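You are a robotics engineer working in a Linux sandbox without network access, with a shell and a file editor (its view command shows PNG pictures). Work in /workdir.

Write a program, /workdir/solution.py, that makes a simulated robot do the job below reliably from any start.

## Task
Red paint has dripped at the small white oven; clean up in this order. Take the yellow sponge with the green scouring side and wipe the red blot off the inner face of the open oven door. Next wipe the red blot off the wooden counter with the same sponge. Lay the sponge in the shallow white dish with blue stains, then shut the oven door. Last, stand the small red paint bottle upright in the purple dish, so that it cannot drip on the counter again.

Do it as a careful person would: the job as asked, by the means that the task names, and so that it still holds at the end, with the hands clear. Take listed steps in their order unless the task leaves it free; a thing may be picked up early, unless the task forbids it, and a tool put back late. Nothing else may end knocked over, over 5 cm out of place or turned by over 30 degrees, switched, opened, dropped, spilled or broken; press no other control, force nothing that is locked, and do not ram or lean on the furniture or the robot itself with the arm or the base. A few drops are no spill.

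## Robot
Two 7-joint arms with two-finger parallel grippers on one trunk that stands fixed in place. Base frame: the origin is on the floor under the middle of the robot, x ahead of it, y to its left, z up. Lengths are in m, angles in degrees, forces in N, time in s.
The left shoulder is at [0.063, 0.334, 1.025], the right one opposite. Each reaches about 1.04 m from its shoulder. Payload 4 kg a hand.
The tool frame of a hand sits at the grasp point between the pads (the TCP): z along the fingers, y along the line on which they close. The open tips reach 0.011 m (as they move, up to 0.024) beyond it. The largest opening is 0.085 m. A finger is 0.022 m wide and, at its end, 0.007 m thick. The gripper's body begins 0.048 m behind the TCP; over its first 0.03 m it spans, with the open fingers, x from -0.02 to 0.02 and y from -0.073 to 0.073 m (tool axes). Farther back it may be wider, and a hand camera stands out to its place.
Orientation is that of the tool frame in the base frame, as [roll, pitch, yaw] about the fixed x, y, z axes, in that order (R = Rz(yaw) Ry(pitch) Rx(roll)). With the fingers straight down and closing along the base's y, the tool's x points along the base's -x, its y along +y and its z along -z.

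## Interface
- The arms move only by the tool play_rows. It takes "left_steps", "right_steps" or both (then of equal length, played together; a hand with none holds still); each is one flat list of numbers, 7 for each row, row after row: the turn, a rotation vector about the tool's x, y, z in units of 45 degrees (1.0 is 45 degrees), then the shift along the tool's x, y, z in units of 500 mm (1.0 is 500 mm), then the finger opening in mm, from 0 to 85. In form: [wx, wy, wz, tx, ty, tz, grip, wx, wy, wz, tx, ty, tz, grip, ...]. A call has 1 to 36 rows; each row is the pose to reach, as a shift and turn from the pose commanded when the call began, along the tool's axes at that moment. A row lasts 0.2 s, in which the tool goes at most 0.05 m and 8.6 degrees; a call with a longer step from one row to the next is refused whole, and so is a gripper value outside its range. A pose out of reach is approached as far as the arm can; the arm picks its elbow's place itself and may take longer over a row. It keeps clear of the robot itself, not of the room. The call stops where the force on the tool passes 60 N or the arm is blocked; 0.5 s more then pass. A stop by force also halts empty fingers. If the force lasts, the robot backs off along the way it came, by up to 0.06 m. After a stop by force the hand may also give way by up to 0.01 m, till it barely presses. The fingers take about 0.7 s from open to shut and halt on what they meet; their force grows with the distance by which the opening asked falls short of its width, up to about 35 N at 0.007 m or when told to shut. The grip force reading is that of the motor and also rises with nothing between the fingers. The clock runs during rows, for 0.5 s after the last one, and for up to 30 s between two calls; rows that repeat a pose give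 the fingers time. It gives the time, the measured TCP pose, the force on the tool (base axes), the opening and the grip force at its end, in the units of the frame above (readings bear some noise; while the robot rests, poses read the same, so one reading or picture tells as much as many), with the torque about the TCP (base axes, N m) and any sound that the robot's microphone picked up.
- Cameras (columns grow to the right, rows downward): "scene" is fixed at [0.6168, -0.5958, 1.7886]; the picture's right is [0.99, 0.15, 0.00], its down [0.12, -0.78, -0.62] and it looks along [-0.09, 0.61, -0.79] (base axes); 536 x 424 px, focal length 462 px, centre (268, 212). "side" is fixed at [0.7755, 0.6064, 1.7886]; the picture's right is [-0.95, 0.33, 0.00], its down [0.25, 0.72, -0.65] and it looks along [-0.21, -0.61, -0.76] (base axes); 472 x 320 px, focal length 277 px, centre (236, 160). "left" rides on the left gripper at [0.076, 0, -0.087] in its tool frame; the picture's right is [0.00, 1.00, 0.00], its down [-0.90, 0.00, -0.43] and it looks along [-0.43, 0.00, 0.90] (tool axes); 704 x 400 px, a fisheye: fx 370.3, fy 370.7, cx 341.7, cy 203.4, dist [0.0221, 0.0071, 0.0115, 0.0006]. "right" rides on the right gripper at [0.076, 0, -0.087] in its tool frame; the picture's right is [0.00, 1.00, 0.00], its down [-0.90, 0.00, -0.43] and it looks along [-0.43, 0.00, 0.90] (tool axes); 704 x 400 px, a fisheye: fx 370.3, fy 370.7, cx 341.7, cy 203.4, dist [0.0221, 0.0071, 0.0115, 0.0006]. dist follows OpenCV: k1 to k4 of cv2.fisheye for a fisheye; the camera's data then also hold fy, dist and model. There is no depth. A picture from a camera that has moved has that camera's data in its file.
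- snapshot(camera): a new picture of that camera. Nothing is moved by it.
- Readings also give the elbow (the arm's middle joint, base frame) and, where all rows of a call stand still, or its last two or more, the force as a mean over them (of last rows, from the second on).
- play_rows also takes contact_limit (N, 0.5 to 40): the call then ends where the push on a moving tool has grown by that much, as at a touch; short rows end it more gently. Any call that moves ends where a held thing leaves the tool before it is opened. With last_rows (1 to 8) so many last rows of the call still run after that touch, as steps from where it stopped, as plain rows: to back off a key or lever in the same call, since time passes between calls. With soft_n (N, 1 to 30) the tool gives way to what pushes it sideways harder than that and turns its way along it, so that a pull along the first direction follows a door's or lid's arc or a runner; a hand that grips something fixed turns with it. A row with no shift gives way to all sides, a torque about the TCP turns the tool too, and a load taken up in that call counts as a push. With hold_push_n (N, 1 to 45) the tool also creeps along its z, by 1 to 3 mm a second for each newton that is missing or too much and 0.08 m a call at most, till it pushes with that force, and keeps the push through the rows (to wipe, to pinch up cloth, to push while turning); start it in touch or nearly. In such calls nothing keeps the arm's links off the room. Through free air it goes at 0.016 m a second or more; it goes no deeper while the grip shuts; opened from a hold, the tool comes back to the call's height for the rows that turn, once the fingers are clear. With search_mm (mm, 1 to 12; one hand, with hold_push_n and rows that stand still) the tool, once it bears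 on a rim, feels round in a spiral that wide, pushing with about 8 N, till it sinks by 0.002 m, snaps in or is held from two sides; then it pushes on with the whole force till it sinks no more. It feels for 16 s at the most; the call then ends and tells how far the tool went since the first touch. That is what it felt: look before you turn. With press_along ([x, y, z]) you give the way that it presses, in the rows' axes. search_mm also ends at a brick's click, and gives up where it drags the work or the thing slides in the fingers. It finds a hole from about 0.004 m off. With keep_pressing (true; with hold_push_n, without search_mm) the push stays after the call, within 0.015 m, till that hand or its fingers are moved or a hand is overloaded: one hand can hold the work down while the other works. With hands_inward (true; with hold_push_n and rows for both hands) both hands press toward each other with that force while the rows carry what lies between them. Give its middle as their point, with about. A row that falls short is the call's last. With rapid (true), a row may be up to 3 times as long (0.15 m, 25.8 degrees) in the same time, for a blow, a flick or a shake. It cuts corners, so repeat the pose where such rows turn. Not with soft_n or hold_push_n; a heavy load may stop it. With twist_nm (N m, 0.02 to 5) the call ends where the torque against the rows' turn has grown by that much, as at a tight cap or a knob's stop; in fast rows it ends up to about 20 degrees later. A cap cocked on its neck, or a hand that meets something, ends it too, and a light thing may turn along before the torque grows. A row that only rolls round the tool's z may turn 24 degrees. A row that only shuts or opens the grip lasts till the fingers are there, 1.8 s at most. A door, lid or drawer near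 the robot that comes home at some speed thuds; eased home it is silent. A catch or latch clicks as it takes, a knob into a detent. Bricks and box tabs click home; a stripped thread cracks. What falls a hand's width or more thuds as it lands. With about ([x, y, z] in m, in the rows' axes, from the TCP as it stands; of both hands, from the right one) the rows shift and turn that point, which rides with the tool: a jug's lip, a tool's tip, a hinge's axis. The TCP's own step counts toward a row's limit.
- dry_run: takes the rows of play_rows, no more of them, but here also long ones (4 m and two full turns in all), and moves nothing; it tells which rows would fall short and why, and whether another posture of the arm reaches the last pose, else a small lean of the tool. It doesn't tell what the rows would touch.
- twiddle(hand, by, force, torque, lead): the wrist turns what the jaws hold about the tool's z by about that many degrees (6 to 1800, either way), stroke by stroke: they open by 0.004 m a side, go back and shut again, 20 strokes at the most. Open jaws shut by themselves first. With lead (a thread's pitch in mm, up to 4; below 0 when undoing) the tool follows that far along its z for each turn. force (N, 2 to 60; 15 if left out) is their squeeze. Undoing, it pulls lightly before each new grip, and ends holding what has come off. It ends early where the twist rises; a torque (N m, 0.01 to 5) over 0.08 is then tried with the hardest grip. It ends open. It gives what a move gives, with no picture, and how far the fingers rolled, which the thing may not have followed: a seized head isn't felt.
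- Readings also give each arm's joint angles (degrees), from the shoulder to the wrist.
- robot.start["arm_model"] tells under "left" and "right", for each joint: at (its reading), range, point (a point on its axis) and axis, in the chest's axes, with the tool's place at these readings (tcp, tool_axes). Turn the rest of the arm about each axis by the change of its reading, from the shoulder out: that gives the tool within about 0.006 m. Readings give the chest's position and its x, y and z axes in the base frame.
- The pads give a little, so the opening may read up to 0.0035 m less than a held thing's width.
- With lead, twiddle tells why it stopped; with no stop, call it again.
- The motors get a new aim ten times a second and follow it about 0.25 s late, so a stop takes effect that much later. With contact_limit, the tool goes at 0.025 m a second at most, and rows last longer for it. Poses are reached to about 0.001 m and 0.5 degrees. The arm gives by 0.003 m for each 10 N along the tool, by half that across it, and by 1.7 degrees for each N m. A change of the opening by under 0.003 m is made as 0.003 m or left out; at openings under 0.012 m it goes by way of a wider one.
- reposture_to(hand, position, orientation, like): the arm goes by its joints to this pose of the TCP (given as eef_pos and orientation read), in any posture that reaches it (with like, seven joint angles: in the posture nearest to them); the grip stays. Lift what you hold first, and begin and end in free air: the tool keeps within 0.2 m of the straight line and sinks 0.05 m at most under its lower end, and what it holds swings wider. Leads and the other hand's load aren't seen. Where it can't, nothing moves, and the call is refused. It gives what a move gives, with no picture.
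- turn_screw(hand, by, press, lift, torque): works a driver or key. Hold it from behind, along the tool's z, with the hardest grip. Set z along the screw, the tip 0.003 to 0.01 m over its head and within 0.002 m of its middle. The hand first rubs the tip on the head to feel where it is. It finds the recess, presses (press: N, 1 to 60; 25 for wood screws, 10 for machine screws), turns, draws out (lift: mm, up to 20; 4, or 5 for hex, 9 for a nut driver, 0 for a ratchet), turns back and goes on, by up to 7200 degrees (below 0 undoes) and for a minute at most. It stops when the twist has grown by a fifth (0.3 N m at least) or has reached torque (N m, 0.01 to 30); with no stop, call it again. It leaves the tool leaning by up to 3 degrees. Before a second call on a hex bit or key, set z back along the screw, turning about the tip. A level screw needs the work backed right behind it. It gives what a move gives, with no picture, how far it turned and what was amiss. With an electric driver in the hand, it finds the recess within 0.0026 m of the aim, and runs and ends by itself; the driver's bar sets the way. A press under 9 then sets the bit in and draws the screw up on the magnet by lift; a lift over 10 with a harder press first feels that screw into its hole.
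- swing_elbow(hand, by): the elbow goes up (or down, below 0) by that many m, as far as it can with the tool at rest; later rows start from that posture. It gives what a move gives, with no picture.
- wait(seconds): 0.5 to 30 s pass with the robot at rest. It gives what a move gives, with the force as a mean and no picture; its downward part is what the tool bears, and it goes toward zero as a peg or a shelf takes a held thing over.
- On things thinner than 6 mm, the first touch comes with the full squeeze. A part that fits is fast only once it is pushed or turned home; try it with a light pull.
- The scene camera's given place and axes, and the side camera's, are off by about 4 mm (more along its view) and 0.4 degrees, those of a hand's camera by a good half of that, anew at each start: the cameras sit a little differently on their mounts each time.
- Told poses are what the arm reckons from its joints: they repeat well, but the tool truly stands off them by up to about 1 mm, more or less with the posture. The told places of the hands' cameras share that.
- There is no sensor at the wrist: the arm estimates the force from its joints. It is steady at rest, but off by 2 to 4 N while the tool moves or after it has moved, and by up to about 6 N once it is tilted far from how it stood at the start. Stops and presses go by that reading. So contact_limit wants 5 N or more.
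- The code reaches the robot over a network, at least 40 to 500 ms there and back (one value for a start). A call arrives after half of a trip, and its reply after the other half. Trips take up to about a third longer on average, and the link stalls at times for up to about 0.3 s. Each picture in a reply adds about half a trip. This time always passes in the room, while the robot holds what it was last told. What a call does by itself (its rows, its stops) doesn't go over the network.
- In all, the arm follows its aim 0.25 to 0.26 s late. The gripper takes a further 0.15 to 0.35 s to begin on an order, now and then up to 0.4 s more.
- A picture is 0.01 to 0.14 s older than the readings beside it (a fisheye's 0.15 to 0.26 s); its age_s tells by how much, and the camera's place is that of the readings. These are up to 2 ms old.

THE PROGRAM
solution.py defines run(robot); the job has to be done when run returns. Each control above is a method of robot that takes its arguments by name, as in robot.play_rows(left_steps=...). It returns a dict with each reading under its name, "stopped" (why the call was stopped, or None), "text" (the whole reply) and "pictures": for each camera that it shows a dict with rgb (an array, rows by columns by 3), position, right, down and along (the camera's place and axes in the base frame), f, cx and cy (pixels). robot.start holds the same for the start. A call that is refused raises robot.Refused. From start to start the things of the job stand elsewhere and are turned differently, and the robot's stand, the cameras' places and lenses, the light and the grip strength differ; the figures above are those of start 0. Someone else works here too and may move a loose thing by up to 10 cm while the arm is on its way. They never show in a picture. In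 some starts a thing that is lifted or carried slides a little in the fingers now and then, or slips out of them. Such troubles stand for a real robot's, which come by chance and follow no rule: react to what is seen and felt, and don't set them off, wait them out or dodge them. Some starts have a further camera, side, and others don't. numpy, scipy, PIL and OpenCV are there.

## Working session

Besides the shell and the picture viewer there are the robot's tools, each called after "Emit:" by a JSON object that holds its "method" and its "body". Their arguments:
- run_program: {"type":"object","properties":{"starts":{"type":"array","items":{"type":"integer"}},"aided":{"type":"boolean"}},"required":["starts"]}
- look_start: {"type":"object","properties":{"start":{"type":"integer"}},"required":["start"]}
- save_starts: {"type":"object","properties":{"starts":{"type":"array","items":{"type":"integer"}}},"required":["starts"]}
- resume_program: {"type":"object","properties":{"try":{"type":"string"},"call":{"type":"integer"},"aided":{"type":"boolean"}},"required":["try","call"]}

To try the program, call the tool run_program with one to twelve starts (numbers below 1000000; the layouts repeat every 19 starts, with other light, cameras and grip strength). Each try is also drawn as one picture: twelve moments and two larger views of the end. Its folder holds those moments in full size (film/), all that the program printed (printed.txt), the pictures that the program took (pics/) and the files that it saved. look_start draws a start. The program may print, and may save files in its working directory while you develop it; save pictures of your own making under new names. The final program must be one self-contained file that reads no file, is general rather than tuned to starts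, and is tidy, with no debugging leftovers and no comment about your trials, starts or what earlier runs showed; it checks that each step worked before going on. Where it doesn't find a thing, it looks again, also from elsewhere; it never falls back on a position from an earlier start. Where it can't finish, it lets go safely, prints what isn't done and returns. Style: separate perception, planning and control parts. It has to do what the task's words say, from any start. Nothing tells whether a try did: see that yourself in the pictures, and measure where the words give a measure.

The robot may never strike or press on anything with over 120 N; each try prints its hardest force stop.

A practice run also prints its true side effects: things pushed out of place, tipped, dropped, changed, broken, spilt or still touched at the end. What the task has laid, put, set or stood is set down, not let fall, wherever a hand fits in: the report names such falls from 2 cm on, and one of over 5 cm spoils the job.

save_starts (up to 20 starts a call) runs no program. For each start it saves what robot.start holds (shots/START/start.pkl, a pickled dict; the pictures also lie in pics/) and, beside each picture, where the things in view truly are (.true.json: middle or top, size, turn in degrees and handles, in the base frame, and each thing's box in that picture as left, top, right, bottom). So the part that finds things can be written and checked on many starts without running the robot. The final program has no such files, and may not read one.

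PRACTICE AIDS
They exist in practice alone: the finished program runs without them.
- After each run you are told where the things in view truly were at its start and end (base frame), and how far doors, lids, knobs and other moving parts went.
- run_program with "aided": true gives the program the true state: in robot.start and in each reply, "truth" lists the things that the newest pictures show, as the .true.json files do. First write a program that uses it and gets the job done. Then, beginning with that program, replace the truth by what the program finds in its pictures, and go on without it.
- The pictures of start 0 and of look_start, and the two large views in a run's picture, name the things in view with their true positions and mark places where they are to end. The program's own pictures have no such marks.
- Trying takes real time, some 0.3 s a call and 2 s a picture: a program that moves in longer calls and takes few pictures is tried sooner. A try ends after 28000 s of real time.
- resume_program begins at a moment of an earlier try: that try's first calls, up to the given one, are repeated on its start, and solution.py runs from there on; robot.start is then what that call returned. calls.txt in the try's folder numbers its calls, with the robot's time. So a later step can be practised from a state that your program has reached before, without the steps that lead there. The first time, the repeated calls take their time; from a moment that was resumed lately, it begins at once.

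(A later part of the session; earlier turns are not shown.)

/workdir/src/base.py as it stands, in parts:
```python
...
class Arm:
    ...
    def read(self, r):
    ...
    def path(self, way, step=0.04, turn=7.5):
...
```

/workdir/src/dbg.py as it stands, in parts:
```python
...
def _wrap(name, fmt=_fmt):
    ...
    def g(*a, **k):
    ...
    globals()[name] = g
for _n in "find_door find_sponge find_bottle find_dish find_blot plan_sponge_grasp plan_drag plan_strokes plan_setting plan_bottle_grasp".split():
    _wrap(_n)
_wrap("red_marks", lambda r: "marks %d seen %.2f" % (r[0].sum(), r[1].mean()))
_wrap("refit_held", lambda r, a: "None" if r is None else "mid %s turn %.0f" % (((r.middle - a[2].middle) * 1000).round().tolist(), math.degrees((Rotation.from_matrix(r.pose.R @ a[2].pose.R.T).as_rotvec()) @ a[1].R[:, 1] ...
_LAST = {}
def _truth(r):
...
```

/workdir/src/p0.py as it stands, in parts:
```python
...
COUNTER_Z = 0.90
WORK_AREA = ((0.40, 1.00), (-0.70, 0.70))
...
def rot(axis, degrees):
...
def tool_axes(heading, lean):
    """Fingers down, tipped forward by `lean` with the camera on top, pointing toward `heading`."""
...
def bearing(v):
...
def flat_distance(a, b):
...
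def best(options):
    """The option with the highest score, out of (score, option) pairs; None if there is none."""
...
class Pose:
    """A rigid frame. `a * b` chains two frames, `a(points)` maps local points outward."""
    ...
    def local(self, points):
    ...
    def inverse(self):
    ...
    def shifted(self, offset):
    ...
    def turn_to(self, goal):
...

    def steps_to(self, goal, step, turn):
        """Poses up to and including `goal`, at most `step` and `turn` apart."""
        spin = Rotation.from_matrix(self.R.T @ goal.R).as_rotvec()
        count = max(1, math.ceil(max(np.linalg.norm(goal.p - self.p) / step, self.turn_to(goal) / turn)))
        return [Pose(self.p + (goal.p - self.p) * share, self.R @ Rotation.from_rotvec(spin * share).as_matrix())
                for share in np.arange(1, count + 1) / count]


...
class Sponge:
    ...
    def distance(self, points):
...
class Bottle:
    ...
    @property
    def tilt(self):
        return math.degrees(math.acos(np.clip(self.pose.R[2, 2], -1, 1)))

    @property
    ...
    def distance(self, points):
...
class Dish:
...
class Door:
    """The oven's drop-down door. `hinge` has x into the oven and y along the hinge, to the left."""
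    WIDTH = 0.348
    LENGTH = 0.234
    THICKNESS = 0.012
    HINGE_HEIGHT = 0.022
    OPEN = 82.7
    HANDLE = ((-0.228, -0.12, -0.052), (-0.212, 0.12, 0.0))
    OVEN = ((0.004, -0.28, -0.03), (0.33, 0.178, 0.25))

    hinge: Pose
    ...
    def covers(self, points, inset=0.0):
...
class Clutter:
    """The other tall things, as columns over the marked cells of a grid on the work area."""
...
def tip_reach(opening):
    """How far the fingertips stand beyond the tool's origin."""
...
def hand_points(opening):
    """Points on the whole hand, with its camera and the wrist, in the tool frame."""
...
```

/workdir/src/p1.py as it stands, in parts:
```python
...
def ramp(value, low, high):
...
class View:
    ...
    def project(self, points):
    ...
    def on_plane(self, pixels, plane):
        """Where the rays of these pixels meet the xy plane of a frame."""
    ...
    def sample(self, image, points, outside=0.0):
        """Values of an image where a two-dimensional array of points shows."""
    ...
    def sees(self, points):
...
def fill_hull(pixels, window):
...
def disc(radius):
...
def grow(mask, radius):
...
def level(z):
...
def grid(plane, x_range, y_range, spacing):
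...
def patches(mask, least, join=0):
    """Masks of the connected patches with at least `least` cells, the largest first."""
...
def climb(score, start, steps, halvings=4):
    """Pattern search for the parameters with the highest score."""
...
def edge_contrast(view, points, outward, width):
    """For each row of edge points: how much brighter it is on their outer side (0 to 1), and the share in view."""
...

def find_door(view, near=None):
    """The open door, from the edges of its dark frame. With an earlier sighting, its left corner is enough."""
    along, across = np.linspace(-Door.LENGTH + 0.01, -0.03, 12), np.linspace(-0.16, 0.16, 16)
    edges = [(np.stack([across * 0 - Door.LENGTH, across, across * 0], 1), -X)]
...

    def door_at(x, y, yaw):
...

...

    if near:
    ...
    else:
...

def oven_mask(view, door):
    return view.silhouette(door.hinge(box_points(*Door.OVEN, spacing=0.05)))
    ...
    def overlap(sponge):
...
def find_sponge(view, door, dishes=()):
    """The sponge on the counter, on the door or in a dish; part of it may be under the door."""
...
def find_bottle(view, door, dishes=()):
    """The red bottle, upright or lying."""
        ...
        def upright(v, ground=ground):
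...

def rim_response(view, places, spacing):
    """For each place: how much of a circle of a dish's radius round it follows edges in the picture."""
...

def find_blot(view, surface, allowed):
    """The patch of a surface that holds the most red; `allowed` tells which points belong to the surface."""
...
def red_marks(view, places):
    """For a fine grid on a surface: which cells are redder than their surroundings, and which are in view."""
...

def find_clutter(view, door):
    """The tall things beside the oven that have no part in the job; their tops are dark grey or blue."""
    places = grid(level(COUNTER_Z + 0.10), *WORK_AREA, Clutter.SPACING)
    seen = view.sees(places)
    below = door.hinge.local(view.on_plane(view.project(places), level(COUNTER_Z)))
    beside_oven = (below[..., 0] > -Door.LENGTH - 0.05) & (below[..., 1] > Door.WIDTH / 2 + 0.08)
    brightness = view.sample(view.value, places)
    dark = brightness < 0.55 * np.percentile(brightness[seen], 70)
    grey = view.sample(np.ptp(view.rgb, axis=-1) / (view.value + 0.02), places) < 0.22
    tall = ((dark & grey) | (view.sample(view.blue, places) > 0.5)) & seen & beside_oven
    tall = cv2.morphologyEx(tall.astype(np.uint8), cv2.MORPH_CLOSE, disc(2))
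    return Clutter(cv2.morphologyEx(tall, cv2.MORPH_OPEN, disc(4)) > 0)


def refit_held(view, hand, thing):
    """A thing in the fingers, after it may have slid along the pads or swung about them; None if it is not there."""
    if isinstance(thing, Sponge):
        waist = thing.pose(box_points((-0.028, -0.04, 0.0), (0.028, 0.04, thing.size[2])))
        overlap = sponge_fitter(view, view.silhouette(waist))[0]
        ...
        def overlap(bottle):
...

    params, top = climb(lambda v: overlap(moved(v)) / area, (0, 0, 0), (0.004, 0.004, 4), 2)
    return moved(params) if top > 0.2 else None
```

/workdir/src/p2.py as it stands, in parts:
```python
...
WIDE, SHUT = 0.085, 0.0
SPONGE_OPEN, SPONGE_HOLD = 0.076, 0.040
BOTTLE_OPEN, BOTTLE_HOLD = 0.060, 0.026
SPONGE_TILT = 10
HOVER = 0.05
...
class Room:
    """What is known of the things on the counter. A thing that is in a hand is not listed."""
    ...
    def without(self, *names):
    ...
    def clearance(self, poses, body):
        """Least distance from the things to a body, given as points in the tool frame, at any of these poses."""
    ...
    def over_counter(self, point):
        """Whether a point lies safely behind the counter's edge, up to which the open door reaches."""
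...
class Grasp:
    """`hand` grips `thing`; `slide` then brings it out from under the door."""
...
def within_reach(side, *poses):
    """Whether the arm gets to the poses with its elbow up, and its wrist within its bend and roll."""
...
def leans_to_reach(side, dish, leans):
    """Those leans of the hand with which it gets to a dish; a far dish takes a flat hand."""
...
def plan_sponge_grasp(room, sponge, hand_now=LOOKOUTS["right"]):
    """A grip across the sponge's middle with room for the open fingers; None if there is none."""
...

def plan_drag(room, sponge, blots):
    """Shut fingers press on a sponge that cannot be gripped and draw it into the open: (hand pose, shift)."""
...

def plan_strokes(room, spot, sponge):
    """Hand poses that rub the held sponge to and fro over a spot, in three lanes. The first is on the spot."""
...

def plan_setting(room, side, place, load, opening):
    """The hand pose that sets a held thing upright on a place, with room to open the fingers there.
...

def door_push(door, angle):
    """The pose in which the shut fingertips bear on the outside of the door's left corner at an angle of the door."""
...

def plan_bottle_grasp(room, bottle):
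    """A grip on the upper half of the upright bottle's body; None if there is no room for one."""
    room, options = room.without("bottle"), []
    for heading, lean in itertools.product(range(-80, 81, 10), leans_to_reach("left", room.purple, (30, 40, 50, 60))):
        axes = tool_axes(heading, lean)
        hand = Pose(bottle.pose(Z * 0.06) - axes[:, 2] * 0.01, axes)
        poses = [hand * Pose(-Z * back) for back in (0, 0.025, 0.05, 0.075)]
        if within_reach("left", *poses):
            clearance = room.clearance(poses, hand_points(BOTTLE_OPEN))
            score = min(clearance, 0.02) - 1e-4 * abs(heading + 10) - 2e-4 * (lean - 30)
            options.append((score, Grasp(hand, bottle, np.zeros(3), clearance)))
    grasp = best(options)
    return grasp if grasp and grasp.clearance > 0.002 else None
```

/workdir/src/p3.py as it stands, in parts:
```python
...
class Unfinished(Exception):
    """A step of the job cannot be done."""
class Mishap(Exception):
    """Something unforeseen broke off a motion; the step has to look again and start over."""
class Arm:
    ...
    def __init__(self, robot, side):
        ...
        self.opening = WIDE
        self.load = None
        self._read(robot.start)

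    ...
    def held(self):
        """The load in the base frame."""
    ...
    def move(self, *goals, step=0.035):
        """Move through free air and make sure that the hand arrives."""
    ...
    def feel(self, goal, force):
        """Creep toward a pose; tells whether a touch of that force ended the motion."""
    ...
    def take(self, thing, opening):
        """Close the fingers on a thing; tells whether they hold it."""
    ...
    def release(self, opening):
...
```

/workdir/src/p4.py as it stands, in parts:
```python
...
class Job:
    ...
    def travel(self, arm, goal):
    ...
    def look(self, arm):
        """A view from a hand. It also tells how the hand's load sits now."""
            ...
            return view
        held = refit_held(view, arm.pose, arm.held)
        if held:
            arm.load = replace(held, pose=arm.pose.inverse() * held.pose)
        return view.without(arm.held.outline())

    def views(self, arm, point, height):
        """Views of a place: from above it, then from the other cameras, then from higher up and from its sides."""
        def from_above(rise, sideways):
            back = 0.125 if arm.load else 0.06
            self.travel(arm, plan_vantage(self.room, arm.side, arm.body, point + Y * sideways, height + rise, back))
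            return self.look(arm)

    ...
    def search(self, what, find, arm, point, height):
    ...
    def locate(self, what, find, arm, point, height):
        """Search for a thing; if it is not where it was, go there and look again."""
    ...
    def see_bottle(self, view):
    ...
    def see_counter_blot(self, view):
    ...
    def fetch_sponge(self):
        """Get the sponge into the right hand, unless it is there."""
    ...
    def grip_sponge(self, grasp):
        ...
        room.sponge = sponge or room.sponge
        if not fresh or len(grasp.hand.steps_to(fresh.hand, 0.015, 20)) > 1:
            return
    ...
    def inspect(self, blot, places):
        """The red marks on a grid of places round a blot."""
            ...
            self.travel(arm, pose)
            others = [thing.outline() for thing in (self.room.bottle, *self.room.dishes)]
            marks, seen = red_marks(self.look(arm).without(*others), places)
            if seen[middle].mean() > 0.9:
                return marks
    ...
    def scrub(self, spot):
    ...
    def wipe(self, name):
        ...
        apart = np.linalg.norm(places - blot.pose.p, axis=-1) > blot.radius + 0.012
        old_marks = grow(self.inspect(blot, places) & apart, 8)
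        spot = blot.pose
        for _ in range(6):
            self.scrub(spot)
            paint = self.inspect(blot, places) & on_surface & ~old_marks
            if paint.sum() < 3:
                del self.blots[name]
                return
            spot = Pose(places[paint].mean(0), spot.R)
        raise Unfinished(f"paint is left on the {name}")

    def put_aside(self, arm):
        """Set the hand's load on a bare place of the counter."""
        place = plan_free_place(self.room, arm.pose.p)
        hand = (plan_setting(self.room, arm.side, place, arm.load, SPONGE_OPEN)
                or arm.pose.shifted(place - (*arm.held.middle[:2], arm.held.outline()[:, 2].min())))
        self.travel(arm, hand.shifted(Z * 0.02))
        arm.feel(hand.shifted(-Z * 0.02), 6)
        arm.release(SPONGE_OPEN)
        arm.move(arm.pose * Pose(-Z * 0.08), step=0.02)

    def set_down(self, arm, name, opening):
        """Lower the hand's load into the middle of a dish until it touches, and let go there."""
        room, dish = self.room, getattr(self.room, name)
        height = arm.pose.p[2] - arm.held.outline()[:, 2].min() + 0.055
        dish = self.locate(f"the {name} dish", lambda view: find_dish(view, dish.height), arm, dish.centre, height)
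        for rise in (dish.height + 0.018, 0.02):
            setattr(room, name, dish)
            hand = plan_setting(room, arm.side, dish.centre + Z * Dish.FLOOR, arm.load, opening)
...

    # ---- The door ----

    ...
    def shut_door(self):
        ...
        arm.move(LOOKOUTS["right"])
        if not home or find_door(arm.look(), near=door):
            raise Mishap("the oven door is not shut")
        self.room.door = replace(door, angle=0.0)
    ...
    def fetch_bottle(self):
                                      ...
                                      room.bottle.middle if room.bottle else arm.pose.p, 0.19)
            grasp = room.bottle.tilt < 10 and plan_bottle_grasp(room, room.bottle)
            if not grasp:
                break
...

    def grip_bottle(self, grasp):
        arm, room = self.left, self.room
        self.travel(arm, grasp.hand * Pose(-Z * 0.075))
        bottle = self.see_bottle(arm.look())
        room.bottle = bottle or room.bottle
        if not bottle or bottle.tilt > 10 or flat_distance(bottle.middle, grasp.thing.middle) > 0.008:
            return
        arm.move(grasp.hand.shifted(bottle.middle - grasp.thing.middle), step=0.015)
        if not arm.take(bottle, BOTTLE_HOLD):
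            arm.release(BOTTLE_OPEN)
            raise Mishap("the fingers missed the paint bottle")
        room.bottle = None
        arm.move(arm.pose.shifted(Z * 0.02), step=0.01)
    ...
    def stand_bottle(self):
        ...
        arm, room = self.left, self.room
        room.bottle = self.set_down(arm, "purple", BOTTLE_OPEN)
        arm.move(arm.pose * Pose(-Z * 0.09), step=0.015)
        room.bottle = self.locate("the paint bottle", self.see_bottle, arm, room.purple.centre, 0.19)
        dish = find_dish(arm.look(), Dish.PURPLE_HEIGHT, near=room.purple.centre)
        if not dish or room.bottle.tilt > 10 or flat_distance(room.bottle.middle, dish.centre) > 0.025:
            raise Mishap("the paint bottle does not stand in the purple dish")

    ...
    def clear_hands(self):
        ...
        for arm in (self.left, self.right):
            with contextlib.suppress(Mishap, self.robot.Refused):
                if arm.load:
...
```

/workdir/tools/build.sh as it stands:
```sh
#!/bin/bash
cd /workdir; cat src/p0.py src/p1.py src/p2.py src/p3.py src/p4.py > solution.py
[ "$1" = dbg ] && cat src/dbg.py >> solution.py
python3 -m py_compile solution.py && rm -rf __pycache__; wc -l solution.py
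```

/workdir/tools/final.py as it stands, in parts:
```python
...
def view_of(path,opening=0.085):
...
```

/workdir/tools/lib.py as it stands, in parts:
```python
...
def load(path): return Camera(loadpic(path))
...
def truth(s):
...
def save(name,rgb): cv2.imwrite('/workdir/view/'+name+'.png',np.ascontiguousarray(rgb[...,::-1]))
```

```bash
cd /workdir; python3 - <<'E'
p=open('src/p1.py').read()
a=p.index('def find_door('); b=p.index('def oven_mask')
p=p[:a]+'''def find_door(view):
    """The open door, from the edges of its dark frame. The front and left edges, where the hand works, fix its place."""
    along, across = np.linspace(-Door.LENGTH + 0.01, -0.03, 12), np.linspace(-0.16, 0.16, 16)
    edges = [(np.stack([across * 0 - Door.LENGTH, across, across * 0], 1), -X)]
    edges += [(np.stack([along, along * 0 + side * Door.WIDTH / 2, along * 0], 1), side * Y) for side in (1, -1)]

    def door_at(x, y, yaw):
        return Door(Pose((x, y, COUNTER_Z + Door.HINGE_HEIGHT), rot(Z, yaw)))

    def contrasts(door, width, shifts=np.zeros((1, 3))):
        face = door.face
        found = [edge_contrast(view, face(points) + shifts[:, None], face.R @ outward, width)
                 for points, outward in edges]
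        return np.array([contrast * ramp(share, 0.15, 0.4) for contrast, share in found])

    shifts = grid(level(0), (0.62, 1.02), (-0.6, 0.6), 0.008).reshape(-1, 3)
    rough = {yaw: contrasts(door_at(0, 0, yaw), 0.012, shifts).mean(0) for yaw in range(-20, 21, 4)}
    yaw = max(rough, key=lambda key: rough[key].max())
    params = (*shifts[rough[yaw].argmax()][:2], yaw)
    for width in (0.008, 0.004, 0.002):
        params, _ = climb(lambda v: contrasts(door_at(*v), width)[:2].mean(), params, (width, width, 1))
    door = door_at(*params)
    return door if min(contrasts(door, 0.004)[:2].min(), contrasts(door, 0.014).min()) > 0.4 else None


'''+p[b:]

a=p.index('def rim_response('); b=p.index('def find_blot')
p=p[:a]+'''def rim_response(view, places, spacing, least_in_view):
    """For each place: how much of a circle of a dish's radius round it follows edges in the picture."""
    image = view.sample(view.log, places)
    seen = ~grow(~view.sees(places), 2)
    dx, dy = (cv2.Sobel(image, cv2.CV_32F, *order, ksize=3, scale=1 / 8) for order in ((0, 1), (1, 0)))
    cos2, sin2 = (dx * dx - dy * dy).sum(-1), (2 * dx * dy).sum(-1)
    weight = seen / (np.hypot(cos2, sin2) + 0.03 ** 2)
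    reach = int(Dish.RADIUS / spacing) + 4
    kx, ky = np.mgrid[-reach:reach + 1, -reach:reach + 1] * spacing
    band = np.exp(-0.5 * ((np.hypot(kx, ky) - Dish.RADIUS) / 0.0015) ** 2)
    band, angle = band / band.sum(), np.arctan2(ky, kx)

    def convolve(values, kernel):
        return cv2.filter2D(values.astype(np.float32), -1, kernel.astype(np.float32), borderType=cv2.BORDER_CONSTANT)

    response = convolve(cos2 * weight, band * np.cos(2 * angle)) + convolve(sin2 * weight, band * np.sin(2 * angle))
    return response / np.maximum(convolve(seen, band), least_in_view)


def find_dish(view, height):
    """The white or the purple dish, by its rim and its colour. Most of it has to be in view."""
    spacing = 0.0015
    places = grid(level(COUNTER_Z + height - 0.001), *WORK_AREA, spacing)
    seen = view.sees(places).astype(np.float32)

    def share_inside(values):
        return cv2.blur(view.sample(values, places) * seen, (50, 50)) / (cv2.blur(seen, (50, 50)) + 0.01)

    if height == Dish.PURPLE_HEIGHT:
        colour = ramp(share_inside(view.purple), 0.15, 0.4)
    else:
        stains = (cv2.blur(view.warmth, (31, 31)) - view.warmth > 0.05) & (view.warmth < 0.05) & (view.value > 0.2)
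        colour = ramp(share_inside(stains), 0.005, 0.04) * ramp(share_inside(view.purple + view.blue), 0.5, 0.3)
    score = colour * rim_response(view, places, spacing, 0.8)
    peak = np.unravel_index(score.argmax(), score.shape)
    DBG["dish"] = score[peak]
    return Dish(np.r_[places[peak][:2], COUNTER_Z], height) if score[peak] > 0.35 else None


def still_there(view, dish):
    """Whether a dish's rim shows where it was found before; a third of it in view is enough."""
    spacing = 0.0015
    places = grid(Pose(dish.centre + Z * (dish.height - 0.001)), (-0.09, 0.09), (-0.09, 0.09), spacing)
    close = np.linalg.norm(places[..., :2] - dish.centre[:2], axis=-1) < 0.009
    DBG["there"] = rim_response(view, places, spacing, 0.33)[close].max()
    return rim_response(view, places, spacing, 0.33)[close].max() > 0.35

DBG = {}

'''+p[b:]

a=p.index('def find_clutter('); b=p.index('def refit_held')
p=p[:a]+'''def find_clutter(view, door):
    """The tall things beside the oven that have no part in the job: dark grey lids, and the feet of blue housings."""
    def beside_oven(places):
        below = door.hinge.local(view.on_plane(view.project(places), level(COUNTER_Z)))
        return view.sees(places) & (below[..., 0] > -Door.LENGTH - 0.05) & (below[..., 1] > Door.WIDTH / 2 + 0.08)

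    tops, feet = (grid(level(COUNTER_Z + z), *WORK_AREA, Clutter.SPACING) for z in (0.10, 0.01))
    brightness = view.sample(view.value, tops)
    dark = brightness < 0.55 * np.percentile(brightness[view.sees(tops)], 70)
    grey = view.sample(np.ptp(view.rgb, axis=-1) / (view.value + 0.02), tops) < 0.22
    cells = np.zeros(dark.shape, bool)
    for marks, least in ((dark & grey & beside_oven(tops), 4), ((view.sample(view.blue, feet) > 0.5) & beside_oven(feet), 6)):
        solid = cv2.morphologyEx(marks.astype(np.uint8), cv2.MORPH_CLOSE, disc(least - 2))
        cells |= cv2.morphologyEx(solid, cv2.MORPH_OPEN, disc(least)) > 0
    return Clutter(cells)


'''+p[b:]
p=p.replace('''    params, top = climb(lambda v: overlap(moved(v)) / area, (0, 0, 0), (0.004, 0.004, 4), 2)
    return moved(params) if top > 0.2 else None
''','''    params, top = climb(lambda v: overlap(moved(v)) / area, (0, 0, 0), (0.004, 0.004, 4), 2)
    DBG["gain"] = (top, top - overlap(thing) / area, params)
    return moved(params) if top > max(0.2, overlap(thing) / area + 0.15) else thing
''').replace('''"""A thing in the fingers, after it may have slid along the pads or swung about them; None if it is not there."""''','''"""A thing in the fingers, moved to where it shows if it has clearly slid along the pads or swung about them."""''')
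open('src/p1.py','w').write(p)

p=open('src/p2.py').read()
a=p.index('def plan_drag('); b=p.index('def plan_strokes')
p=p[:a]+'''def ways_out(room, sponge, blots):
    """Straight slides after which the sponge can be gripped, clear of the paint and of the counter's edge."""
    outline = sponge.outline()
    top_face = outline[outline[:, 2] > outline[:, 2].max() - 0.02]
    for heading in range(0, 360, 15):
        way = rot(Z, heading) @ X
        for length in np.arange(0.01, 0.121, 0.01):
            moved = replace(sponge, pose=sponge.pose.shifted(way * length))
            on_paint = any(moved.distance(blot.pose.p) < blot.radius + 0.006 for blot in blots)
            toward_edge = way[0] < -0.01 and not room.over_counter(moved.middle)
            if on_paint or toward_edge or room.clearance([Pose(way * length)], top_face) < 0.002:
                break
            grasp = not room.door.covers(moved.middle, -0.02) and plan_sponge_grasp(room, moved)
            if grasp and grasp.clearance > 0.011:
                yield way, length + 0.006
                break


def plan_drag(room, sponge, blots):
    """Shut fingers press on a sponge that cannot be gripped and draw it into the open: (hand pose, shift).

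    Pressed less than about its height behind its leading edge, the sponge rolls instead of sliding.
    """
    room, options = room.without("sponge"), []
    half = np.array(sponge.size[:2]) / 2
    spots = list(itertools.product(*(np.linspace(0.012 - extent, extent - 0.012, 9) for extent in half)))
    for way, length in ways_out(room, sponge, blots):
        course = (way @ sponge.pose.R)[:2]
        for spot, side_lean in itertools.product(spots, (25, 40, 0)):
            lead = ((half - np.sign(course) * spot) / (np.abs(course) + 1e-6)).min()
            score = min(lead, 0.046) - 0.1 * length - 0.03 * np.linalg.norm(spot) - 2e-5 * abs(side_lean - 25)
            options.append((score, spot, side_lean, way * (length if lead > 0.036 else min(length, 0.022))))

    @functools.cache
    def press(spot, side_lean):
        axes = rot(X, -side_lean) @ tool_axes(0, 12)
        hand = Pose(sponge.pose((*spot, sponge.size[2] - 0.007)) - axes[:, 2] * tip_reach(SHUT), axes)
        return hand if is_free([hand.shifted(Z * rise) for rise in np.arange(0, HOVER + 0.001, 0.01)]) else None

    def is_free(poses):
        return within_reach("right", *poses) and room.clearance(poses, hand_points(SHUT)) > 0.007

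    for _, spot, side_lean, shift in sorted(options, key=lambda option: -option[0]):
        hand = press(spot, side_lean)
        if hand and is_free([hand.shifted(shift * share) for share in (0.25, 0.5, 0.75, 1)]):
            return hand, shift
    return None


'''+p[b:]
open('src/p2.py','w').write(p)

p=open('src/p4.py').read()
p=p.replace('''        held = refit_held(view, arm.pose, arm.held)
        if held:
            arm.load = replace(held, pose=arm.pose.inverse() * held.pose)
        return view.without(arm.held.outline())
''','''        held = refit_held(view, arm.pose, arm.held)
        arm.load = replace(held, pose=arm.pose.inverse() * held.pose)
        return view.without(held.outline())

    def glance(self):
        """Let the idle left hand see whether a thing near the work has been moved."""
        room, view = self.room, self.left.look().without(self.right.pose(self.right.body))
        room.bottle = self.see_bottle(view) or room.bottle
        room.white, room.purple = (dish if still_there(view, dish) else find_dish(view, dish.height) or dish
                                   for dish in room.dishes)
''')
p=p.replace('''            others = [thing.outline() for thing in (self.room.bottle, *self.room.dishes)]
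            marks, seen = red_marks(self.look(arm).without(*others), places)
''','''            view = self.look(arm)
            if not self.room.door.covers(blot.pose.p):
                self.glance()
            others = [thing.outline() for thing in (self.room.bottle, *self.room.dishes)]
            marks, seen = red_marks(view.without(*others), places)
''')
a=p.index('    def set_down('); b=p.index('    # ---- The door ----')
p=p[:a]+'''    def locate_dish(self, arm, name):
        """Make sure that a dish is where it was, or find it anew; tells whether it has stayed."""
        dish = getattr(self.room, name)
        if still_there(self.look(arm), dish):
            return True
        found = self.search(f"the {name} dish", lambda view: find_dish(view, dish.height), arm, dish.centre, 0.17)
        setattr(self.room, name, found)
        return flat_distance(found.centre, dish.centre) < 0.012

    def set_down(self, arm, name, opening):
        """Lower the hand's load into the middle of a dish until it touches, and let go there."""
        def setting():
            pose = plan_setting(self.room, arm.side, getattr(self.room, name).centre + Z * Dish.FLOOR, arm.load, opening)
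            if not pose:
                self.put_aside(arm)
                raise Mishap(f"the {name} dish is out of reach with this grip")
            return pose

        self.travel(arm, setting().shifted(Z * (getattr(self.room, name).height + 0.018)))
        if not self.locate_dish(arm, name):
            raise Mishap(f"the {name} dish has been moved")
        hand = setting()
        self.travel(arm, hand.shifted(Z * 0.022))
        if not arm.feel(hand.shifted(-Z * 0.02), 5) or arm.pose.p[2] > hand.p[2] + 0.02:
            raise Mishap(f"no touch on the floor of the {name} dish")
        thing = arm.held
        arm.release(opening)
        return thing

    @retried
    def lay_sponge(self):
        self.fetch_sponge()
        arm, room = self.right, self.room
        room.sponge = self.set_down(arm, "white", SPONGE_OPEN - 0.006)
        arm.move(arm.pose.shifted(Z * HOVER), step=0.02)
        room.sponge = self.locate("the sponge", self.see_sponge, arm, room.white.centre, 0.16)
        self.locate_dish(arm, "white")
        if flat_distance(room.sponge.middle, room.white.centre) > 0.02:
            raise Mishap("the sponge does not lie in the middle of the white dish")

'''+p[b:]
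p=p.replace('''        dish = find_dish(arm.look(), Dish.PURPLE_HEIGHT, near=room.purple.centre)
        if not dish or room.bottle.tilt > 10 or flat_distance(room.bottle.middle, dish.centre) > 0.025:
''','''        self.locate_dish(arm, "purple")
        if room.bottle.tilt > 10 or flat_distance(room.bottle.middle, room.purple.centre) > 0.025:
''')
p=p.replace('''        if not home or find_door(arm.look(), near=door):
''','''        open_door = find_door(arm.look())
        if not home or (open_door and flat_distance(open_door.hinge.p, door.hinge.p) < 0.03):
''')
open('src/p4.py','w').write(p)
p=open('src/dbg.py').read()
a=p.index('_wrap("refit_held"'); b=p.index('_LAST = {}')
p=p[:a]+'''_wrap("refit_held", lambda r, a: "%s top %.2f gain %.2f %s" % ("SAME" if r is a[2] else "SLID", *DBG["gain"][:2], (DBG["gain"][2] * [1000, 1000, 1]).round().tolist()))
_wrap("still_there", lambda r: "%s %.2f" % (r, DBG["there"]))
'''+p[b:]
open('src/dbg.py','w').write(p)
E
cat > tools/t6.py <<'E'
from final import *
from multiprocessing import Pool
def one(d):
    s=int(d.split('start')[1]); T=truth(s%19); fs=[f for f in sorted(glob.glob(d+'/pics/*.png')) if not os.path.basename(f).startswith('000')]
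    try: L=view_of([f for f in fs if 'left' in f][0]); R=view_of([f for f in fs if 'right' in f][0])
    except IndexError: return ''
    if abs(R.position[2]-1.344)>0.02: return ''
    mm=lambda a,b:'None' if a is None else '(%.0f,%.0f)'%tuple((np.array(a[:2])-b[:2])*1000)
    dc=T['clay oven door']; door=find_door(R); out=[os.path.basename(d),'door',mm(door and door.hinge.p,[dc['pivot'][0],dc['centre'][1]]),door and round(bearing(door.hinge.R[:,0]),1)]
    for v in (R,L):
        for h,n in ((0.02,'mixing dish'),(0.036,'bead sorting dish')):
            x=find_dish(v,h); out+=[mm(x and x.centre,T[n]['centre']),'%.2f'%DBG['dish']]
    c=find_clutter(L,door); b=find_bottle(L,door); room=Room(door,c,find_dish(R,0.02),find_dish(L,0.036)); g=plan_bottle_grasp(room,b)
    out+=['bottle',g and round(g.clearance,3)]
    sp=find_sponge(R,door); g=plan_sponge_grasp(room,sp)
    if not g:
        import time; t=time.process_time(); room.bottle=b; j=Job.__new__(Job); j.room=room; dr=plan_drag(room,sp,[j.see_counter_blot(R)])
        out+=['drag',dr and ((sp.pose.local(dr[0](Z*0.024))[:2]*1000).round().tolist(),(dr[1][:2]*1000).round().tolist(),round(math.degrees(math.asin(-dr[0].R[1,2])))),round(bearing(sp.pose.R[:,0])),'%.1fs'%(time.process_time()-t)]
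    return ' '.join(map(str,out))
with Pool(4) as P:
    for r in P.map(one,sorted(glob.glob('/workdir/runs/01[12]_*'))): print(r)
E
cd tools; nproc; python3 t6.py
```

```text
2
011_start38 door (1,-1) 0.2 (-2,-4) 0.89 (-3,-7) 0.95 (2,2) 0.92 (3,0) 0.95 bottle 0.028 drag ([8.0, -0.0], [-13.0, 23.0], 39) 84 0.6s
011_start39 door (2,3) 0.4 (1,2) 0.83 (1,2) 0.93 (1,4) 0.94 (1,2) 0.94 bottle 0.035 drag ([0.0, -9.0], [23.0, 40.0], 24) 10 1.2s
011_start40 door (2,1) -0.4 (4,0) 0.83 (4,1) 0.95 (5,-3) 0.88 (4,-2) 0.91 bottle 0.022 drag ([0.0, -4.0], [-14.0, 8.0], 24) 104 0.7s
011_start41 door (0,4) -0.1 (-4,2) 0.82 (-3,-0) 0.95 (-1,9) 0.93 (1,7) 0.94 bottle 0.008 drag ([0.0, 0.0], [23.0, 40.0], 24) 24 1.3s
011_start42 door (-2,5) 0.3 (-4,2) 0.89 (-4,2) 0.95 (5,-4) 0.91 (5,-4) 0.93 bottle 0.042
011_start43 door (1,1) 0.0 (-2,-2) 0.89 (-3,-4) 0.93 (1,2) 0.94 (0,1) 0.90 bottle 0.029 drag ([-0.0, 4.0], [-4.0, 15.0], 24) 152 0.5s
012_start44 door (2,5) -0.1 (2,4) 0.89 (3,3) 0.95 (7,-4) 0.90 (6,-3) 0.94 bottle 0.034
012_start45 door (1,2) 0.2 (1,1) 0.85 (0,0) 0.95 (5,-1) 0.89 (3,0) 0.93 bottle 0.019
012_start46 door (1,4) 0.0 (-1,1) 0.88 (2,1) 0.95 (-1,-0) 0.93 (0,-2) 0.94 bottle 0.063 drag ([-33.0, -18.0], [0.0, 56.0], 24) 0 0.9s
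012_start47 door (0,3) 0.0 (-1,0) 0.86 (2,0) 0.96 (4,-6) 0.89 (4,-4) 0.92 bottle 0.084 drag ([16.0, 18.0], [0.0, 46.0], 24) 172 0.7s
012_start48 door (-1,2) -0.2 (-2,-0) 0.90 (-0,-2) 0.95 (5,-2) 0.91 (4,-2) 0.92 bottle 0.02 drag ([0.0, 0.0], [-18.0, 18.0], 24) -14 1.0s
012_start49 door (1,2) 0.2 (1,1) 0.88 (1,-1) 0.95 (-2,-2) 0.93 (1,-2) 0.93 bottle 0.071 drag ([0.0, 0.0], [14.0, 54.0], 24) 34 1.0s
012_start50 door (-1,4) 0.0 (-1,2) 0.87 (-1,2) 0.96 (2,4) 0.93 (2,1) 0.94 bottle 0.049
012_start51 door (2,5) -0.1 (4,5) 0.87 (4,6) 0.93 (-2,5) 0.91 (-2,3) 0.93 bottle 0.077 drag ([0.0, -5.0], [17.0, 64.0], 24) 32 0.8s
012_start52 door (2,3) 0.1 (1,2) 0.90 (1,2) 0.95 (-1,8) 0.95 (-0,4) 0.96 bottle 0.043 drag ([0.0, 0.0], [12.0, 44.0], 24) 58 0.9s
012_start53 door (-3,3) 0.0 (-3,1) 0.88 (0,3) 0.95 (4,5) 0.94 (2,1) 0.94 bottle 0.05
012_start54 door (1,4) 0.4 (2,1) 0.88 (4,1) 0.95 (5,-3) 0.92 (6,-3) 0.89 bottle 0.024 drag ([0.0, 13.0], [0.0, 26.0], 24) 74 0.5s
012_start55 door (-1,3) 0.1 (-1,2) 0.83 (1,5) 0.95 (1,2) 0.94 (2,-1) 0.95 bottle 0.004 drag ([0.0, 0.0], [-13.0, 23.0], 24) 155 0.8s
```

```bash
cd /workdir; sed -i 's/min(lead, 0.046) - 0.1 \* length - 0.03 \* np.linalg.norm(spot)/min(lead, 0.043) - 0.1 * length - 0.15 * np.linalg.norm(spot)/' src/p2.py; sed -i 's/WIDTH = 0.348/WIDTH = 0.354/' src/p0.py; sed -i 's/if score\[peak\] > 0.35 else/if score[peak] > 0.5 else/' src/p1.py; cat > tools/t4.py <<'E'
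from final import *
ims=[]
for run in sys.argv[1:]:
    fs=[f for f in sorted(glob.glob(f'/workdir/runs/{run}/pics/*.png')) if not os.path.basename(f).startswith('000')]
    L=view_of([f for f in fs if 'left' in f][0]); R=view_of([f for f in fs if 'right' in f][0])
    door=find_door(R); c=find_clutter(L,door); b=find_bottle(L,door)
    places=grid(level(COUNTER_Z+0.01),*WORK_AREA,Clutter.SPACING)
    im=(L.sample(L.rgb,places)*255).astype(np.uint8); m=c.sideways<=0
    e=m&~(cv2.erode(m.astype(np.uint8),disc(1))>0); im[e]=(0,255,0)
    im[np.linalg.norm(places[...,:2]-b.pose.p[:2],axis=-1)<0.008]=(255,0,255)
    ims.append(cv2.resize(im[::-1,::-1][10:130,:180],None,fx=2.3,fy=2.3))
save('a',np.hstack(ims))
E
cd tools; python3 t4.py 012_start55 011_start41 012_start48
```

```text
(no output)
```

View /workdir/view/a.png

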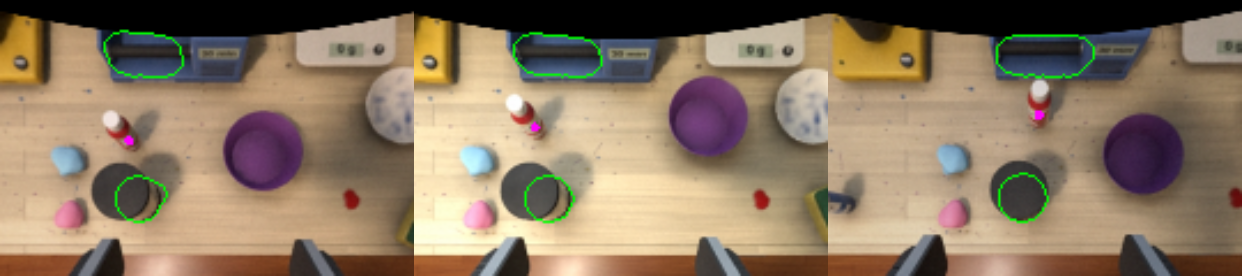

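```bash
cd /workdir; cat > tools/t7.py <<'E'
from final import *
ims=[]
for run in sys.argv[1:]:
    fs=[f for f in sorted(glob.glob(f'/workdir/runs/{run}/pics/*.png')) if not os.path.basename(f).startswith('000')]
    L=view_of([f for f in fs if 'left' in f][0])
    places=grid(level(COUNTER_Z+0.01),*WORK_AREA,Clutter.SPACING)
    im=(L.sample(L.blue,places)*255).astype(np.uint8)
    ims.append(cv2.resize(np.dstack([im]*3)[::-1,::-1][10:130,:180],None,fx=2.3,fy=2.3))
save('a',np.hstack(ims))
E
cd tools; python3 t7.py 012_start55 011_start41 012_start48; grep -n "WIDTH = \|0.15 \* np\|score\[peak\]" ../src/p[012].py
```

```text
../src/p0.py:194:    WIDTH = 0.354
../src/p1.py:328:    DBG["dish"] = score[peak]
../src/p1.py:329:    return Dish(np.r_[places[peak][:2], COUNTER_Z], height) if score[peak] > 0.5 else None
../src/p2.py:152:            score = min(lead, 0.043) - 0.1 * length - 0.15 * np.linalg.norm(spot) - 2e-5 * abs(side_lean - 25)
```

View /workdir/view/a.png

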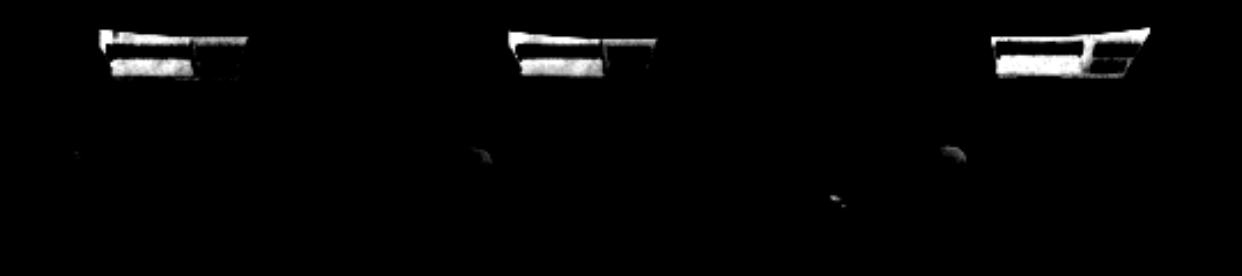

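```bash
cd /workdir; python3 - <<'E'
p=open('src/p1.py').read()
a=p.index('    cells = np.zeros(dark.shape, bool)'); b=p.index('def refit_held')
p=p[:a]+'''    lids = cv2.morphologyEx((dark & grey & beside_oven(tops)).astype(np.uint8), cv2.MORPH_CLOSE, disc(2))
    cells = cv2.morphologyEx(lids, cv2.MORPH_OPEN, disc(4)) > 0
    for housing in patches((view.sample(view.blue, feet) > 0.4) & beside_oven(feet), least=150, join=2):
        cells |= fill_hull(np.argwhere(housing)[:, ::-1], (0, 0, *cells.shape[::-1]))
    return Clutter(cells)


'''+p[b:]
open('src/p1.py','w').write(p)

p=open('src/p0.py').read()
p=p.replace('''    def tilt(self):
        return math.degrees(math.acos(np.clip(self.pose.R[2, 2], -1, 1)))
''','''    def upright(self):
        return self.pose.R[2, 2] > 0.9
''')
open('src/p0.py','w').write(p)

p=open('src/p2.py').read()
a=p.index('def plan_setting('); b=p.index('def door_push')
p=p[:a]+'''def has_room(room, side, hand, opening):
    """Whether the hand gets down to a pose and can open its fingers there."""
    poses, body = [hand, hand.shifted(Z * HOVER)], hand_points(opening)
    body = body[body[:, 2] < -0.02]
    if not within_reach(side, *poses) or hand(body)[:, 2].min() < COUNTER_Z + 0.008:
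        return 0.0
    return max(room.clearance(poses, body), 0.0)


def plan_setting(room, side, hand_now, load, place, opening):
    """The hand pose that sets a held thing upright on a place; None if there is none.

    For a far place the sponge may go down with its rear edge first.
    """
    options = []
    own_heading = bearing(load.pose.inverse().R[:, 1]) + 90
    tilts = (0, SPONGE_TILT / 2, SPONGE_TILT, SPONGE_TILT + 5) if isinstance(load, Sponge) else (0,)
    for heading, tilt in itertools.product(range(-120, 121, 10), tilts):
        hand = Pose(place, rot(Z, heading) @ rot(Y, -tilt) @ rot(Z, -own_heading)) * load.pose.inverse()
        hand = hand.shifted(Z * (place[2] - hand(load.outline())[:, 2].min()))
        clearance = has_room(room, side, hand, opening)
        if clearance:
            options.append((min(clearance, 0.02) - 1e-4 * hand_now.turn_to(hand) - 8e-4 * tilt, hand))
    return best(options)


def plan_aside(room, side, hand_now, load, opening):
    """The hand pose that sets a held thing on a bare place of the counter, upright if the grip allows it.

    Otherwise it is laid down with its top toward the robot, where the next grip can turn it upright.
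    """
    places = grid(room.door.hinge * level(-Door.HINGE_HEIGHT), (-0.20, -0.08), (0.25, 0.70), 0.025).reshape(-1, 3)
    places = sorted(places, key=lambda place: 0.1 * flat_distance(place, hand_now.p)
                    - min(room.clearance([Pose(place)], [Z * 0.02]), 0.09))[:12]
    for place in places:
        hand = plan_setting(room, side, hand_now, load, place, opening)
        if hand:
            return hand
    options = []
    for (rank, place), turn in itertools.product(enumerate(places), range(-150, 151, 15)):
        turned = Pose(np.zeros(3), rot(Z, turn) @ hand_now.R)
        hand = turned.shifted(place - (*turned(load.middle)[:2], turned(load.outline())[:, 2].min()))
        if has_room(room, side, hand, opening) > 0.01 and within_reach(side, *hand_now.steps_to(hand, 1, 30)):
            options.append((-(hand * load.pose).R[0, 2] - 0.02 * rank, hand))
    return best(options)


'''+p[b:]
p=p.replace('''def has_room(room, side, hand, opening):
    """Whether the hand gets down to a pose and can open its fingers there."""''','''def room_to_let_go(room, side, hand, opening):
    """The clearance with which the hand gets down to a pose and opens there; 0 if it does not get there."""''').replace('has_room(','room_to_let_go(')
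a=p.index('def plan_bottle_grasp(')
p=p[:a]+'''def plan_bottle_grasp(room, bottle):
    """A grip across the bottle's body; None if there is no room for one.

    A lying bottle is best taken with the hand slanting over its cap, since that grip can turn it upright.
    """
    room, options = room.without("bottle"), []
    if bottle.upright:
        station, depth = 0.06, 0.010
        grips = [(heading, lean, 1e-4 * abs(heading + 10) + 2e-4 * (lean - 30)) for heading, lean in itertools.product(
            range(-80, 81, 10), leans_to_reach("left", room.purple, (30, 40, 50, 60)))]
    else:
        station, depth, cap = 0.045, 0.014, bearing(bottle.pose.R[:, 2])
        grips = [(cap + 180, 45, 0.0), (cap, -25, 0.002), (cap, 0, 0.014), (cap + 180, 0, 0.014), (cap, 25, 0.016)]
    for heading, lean, cost in grips:
        axes = tool_axes(heading, lean)
        hand = Pose(bottle.pose(Z * station) - axes[:, 2] * depth, axes)
        poses = [hand * Pose(-Z * back) for back in (0, 0.025, 0.05, 0.075)]
        if within_reach("left", *poses):
            clearance = room.clearance(poses, hand_points(BOTTLE_OPEN))
            if clearance > 0.001:
                options.append((min(clearance, 0.02) - cost, Grasp(hand, bottle, np.zeros(3), clearance)))
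    return best(options)


'''
open('src/p2.py','w').write(p)

p=open('src/p3.py').read()
p=p.replace('''            self.load = None
            raise Mishap("what''','''            self.load, self.opening = None, self.opening + 0.03
            raise Mishap("what''')
open('src/p3.py','w').write(p)

p=open('src/p4.py').read()
a=p.index('    def put_aside('); b=p.index('    def locate_dish')
p=p[:a]+'''    def put_aside(self, arm):
        """Set the hand's load on a bare place of the counter."""
        opening = arm.gap + 0.03
        hand = plan_aside(self.room, arm.side, arm.pose, arm.load, opening)
        if not hand:
            raise Unfinished("there is no place to set down what the hand holds")
        self.travel(arm, hand.shifted(Z * 0.025))
        arm.feel(hand.shifted(-Z * 0.02), 5)
        self.let_go(arm, opening)

    def let_go(self, arm, opening):
        """Open the fingers, note where the thing now is, and draw the hand back along the fingers."""
        setattr(self.room, "sponge" if isinstance(arm.load, Sponge) else "bottle", arm.held)
        arm.release(opening)
        arm.move(arm.pose * Pose(-Z * 0.08), step=0.015)

'''+p[b:]
p=p.replace('''            pose = plan_setting(self.room, arm.side, getattr(self.room, name).centre + Z * Dish.FLOOR, arm.load, opening)
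''','''            floor = getattr(self.room, name).centre + Z * Dish.FLOOR
            pose = plan_setting(self.room, arm.side, arm.pose, arm.load, floor, opening)
''')
p=p.replace('''        thing = arm.held
        arm.release(opening)
        return thing
''','''        self.let_go(arm, opening)
''')
p=p.replace('''        room.sponge = self.set_down(arm, "white", SPONGE_OPEN - 0.006)
        arm.move(arm.pose.shifted(Z * HOVER), step=0.02)
''','''        self.set_down(arm, "white", SPONGE_OPEN - 0.006)
''')
p=p.replace('''        room.bottle = self.set_down(arm, "purple", BOTTLE_OPEN)
        arm.move(arm.pose * Pose(-Z * 0.09), step=0.015)
''','''        self.set_down(arm, "purple", BOTTLE_OPEN)
''')
p=p.replace('''            grasp = room.bottle.tilt < 10 and plan_bottle_grasp(room, room.bottle)
''','''            grasp = plan_bottle_grasp(room, room.bottle)
''')
a=p.index('    def grip_bottle('); b=p.index('        if not arm.take(bottle')
p=p[:a]+'''    def grip_bottle(self, grasp):
        arm, room, planned = self.left, self.room, grasp.thing
        self.travel(arm, grasp.hand * Pose(-Z * 0.075))
        bottle = self.see_bottle(arm.look())
        room.bottle = bottle or room.bottle
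        if not bottle or not bottle.pose.is_near(planned.pose, 0.01, 15):
            return
        hand = bottle.pose * planned.pose.inverse() * grasp.hand
        arm.move(hand * Pose(-Z * 0.04), step=0.02)
        if arm.feel(hand, 10):
            raise Mishap("the fingers met something beside the paint bottle")
'''+p[b:]
p=p.replace("if room.bottle.tilt > 10 or flat","if not room.bottle.upright or flat")
p=p.replace("if not fresh or len(grasp.hand.steps_to(fresh.hand, 0.015, 20)) > 1:","if not fresh or not fresh.hand.is_near(grasp.hand, 0.015, 20):")
p=p.replace("with contextlib.suppress(Mishap, self.robot.Refused):","with contextlib.suppress(Mishap, Unfinished, self.robot.Refused):")
p=p.replace('''        spot = blot.pose
        for _ in range(6):
            self.scrub(spot)
            paint = self.inspect(blot, places) & on_surface & ~old_marks
            if paint.sum() < 3:
                del self.blots[name]
                return
            spot = Pose(places[paint].mean(0), spot.R)
        raise Unfinished(f"paint is left on the {name}")
''','''        spot = blot.pose
        for _ in range(8):
            self.scrub(spot)
            paint = self.inspect(blot, places) & on_surface & ~old_marks
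            if paint.sum() < 3:
                break
            spot = Pose(places[paint].mean(0), spot.R)
        else:
            if paint.sum() > 0.025 * (marks & ~apart).sum():
                raise Unfinished(f"paint is left on the {name}")
            print(f"A speck of paint stays on the {name}.")
        del self.blots[name]
''').replace('''        old_marks = grow(self.inspect(blot, places) & apart, 8)
''','''        marks = self.inspect(blot, places)
        old_marks = grow(marks & apart, 8)
''')
open('src/p4.py','w').write(p)
p=open('src/p0.py').read()
p=p.replace('''    def steps_to(self''','''    def is_near(self, other, distance, turn):
        return np.linalg.norm(self.p - other.p) < distance and self.turn_to(other) < turn

    def steps_to(self''')
open('src/p0.py','w').write(p)
E
grep -n "tilt" src/p[014].py; sed -i 's/plan_setting plan_bottle_grasp/plan_setting plan_aside plan_bottle_grasp/' src/dbg.py; tools/build.sh dbg; cd tools; python3 t6.py | awk '{print $1,$3,$(13),$(14)}' | tr '\n' ';'; cat > brief.sh <<'E'
#!/bin/bash
# brief.sh RUN : condensed logs
for d in /workdir/runs/$1_*; do echo -n "$(basename $d | sed 's/.*start//'): "; 
grep -E "red_marks|plan_drag|plan_sponge_grasp G|refit|still_there|plan_bottle|plan_aside|None" $d/log.txt | awk '{ if ($3=="red_marks") printf "m%s ",$5; else if ($4=="None") printf "%s=None ",$3; else if ($3=="plan_drag") printf "DRAG "; else if ($3=="refit_held") { if ($4=="SLID") printf "(SLID %s %s %s%s%s) ",$6,$8,$9,$10,$11; else if ($8>g) g=$8 } else if ($3=="still_there") { if ($4=="False"||$5<0.5) printf "there%s ",$5 } else if ($3=="plan_aside") printf "ASIDE "; else printf "%s[%s %s %s] ",($3=="plan_bottle_grasp"?"B":"G"),$7,$8,$12 } END {printf "maxgain %s",g}' | tr -d ')'; echo; done
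E
```

```text
1520 solution.py
011_start38 (1,-4) bottle 0.028;011_start39 (2,0) bottle 0.035;011_start40 (2,-2) bottle 0.022;011_start41 (0,1) bottle 0.008;011_start42 (-1,2) bottle 0.042;011_start43 (1,-1) bottle 0.029;012_start44 (2,1) bottle 0.034;012_start45 (1,-1) bottle 0.019;012_start46 (1,1) bottle 0.063;012_start47 (0,-1) bottle 0.084;012_start48 (-1,-1) bottle 0.02;012_start49 (1,-0) bottle 0.071;012_start50 (-1,0) bottle 0.049;012_start51 (3,2) bottle 0.077;012_start52 (2,-0) bottle 0.043;012_start53 (-3,-1) bottle 0.05;012_start54 (1,1) bottle 0.024;012_start55 (-1,0) bottle 0.004;
```

```bash
cd /workdir; python3 - <<'E'
p=open('src/p2.py').read()
p=p.replace('''        grips = [(heading, lean, 1e-4 * abs(heading + 10) + 2e-4 * (lean - 30)) for heading, lean in itertools.product(
            range(-80, 81, 10), leans_to_reach("left", room.purple, (30, 40, 50, 60)))]
''','''        grips = [(heading, lean, 1e-4 * abs(heading + 10) + 3e-4 * abs(lean - 30))
                 for heading in range(-80, 81, 10) for lean in leans_to_reach("left", room.purple, range(10, 61, 10))]
''')
open('src/p2.py','w').write(p)
E
tools/build.sh dbg; cd tools; python3 t6.py | awk '{print $1,$(14)}' | sed 's/.*start//' | tr '\n' ';'
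```

```text
1520 solution.py
38 0.028;39 0.035;40 0.022;41 0.024;42 0.042;43 0.029;44 0.034;45 0.019;46 0.063;47 0.084;48 0.02;49 0.071;50 0.049;51 0.077;52 0.043;53 0.05;54 0.024;55 0.028;
```

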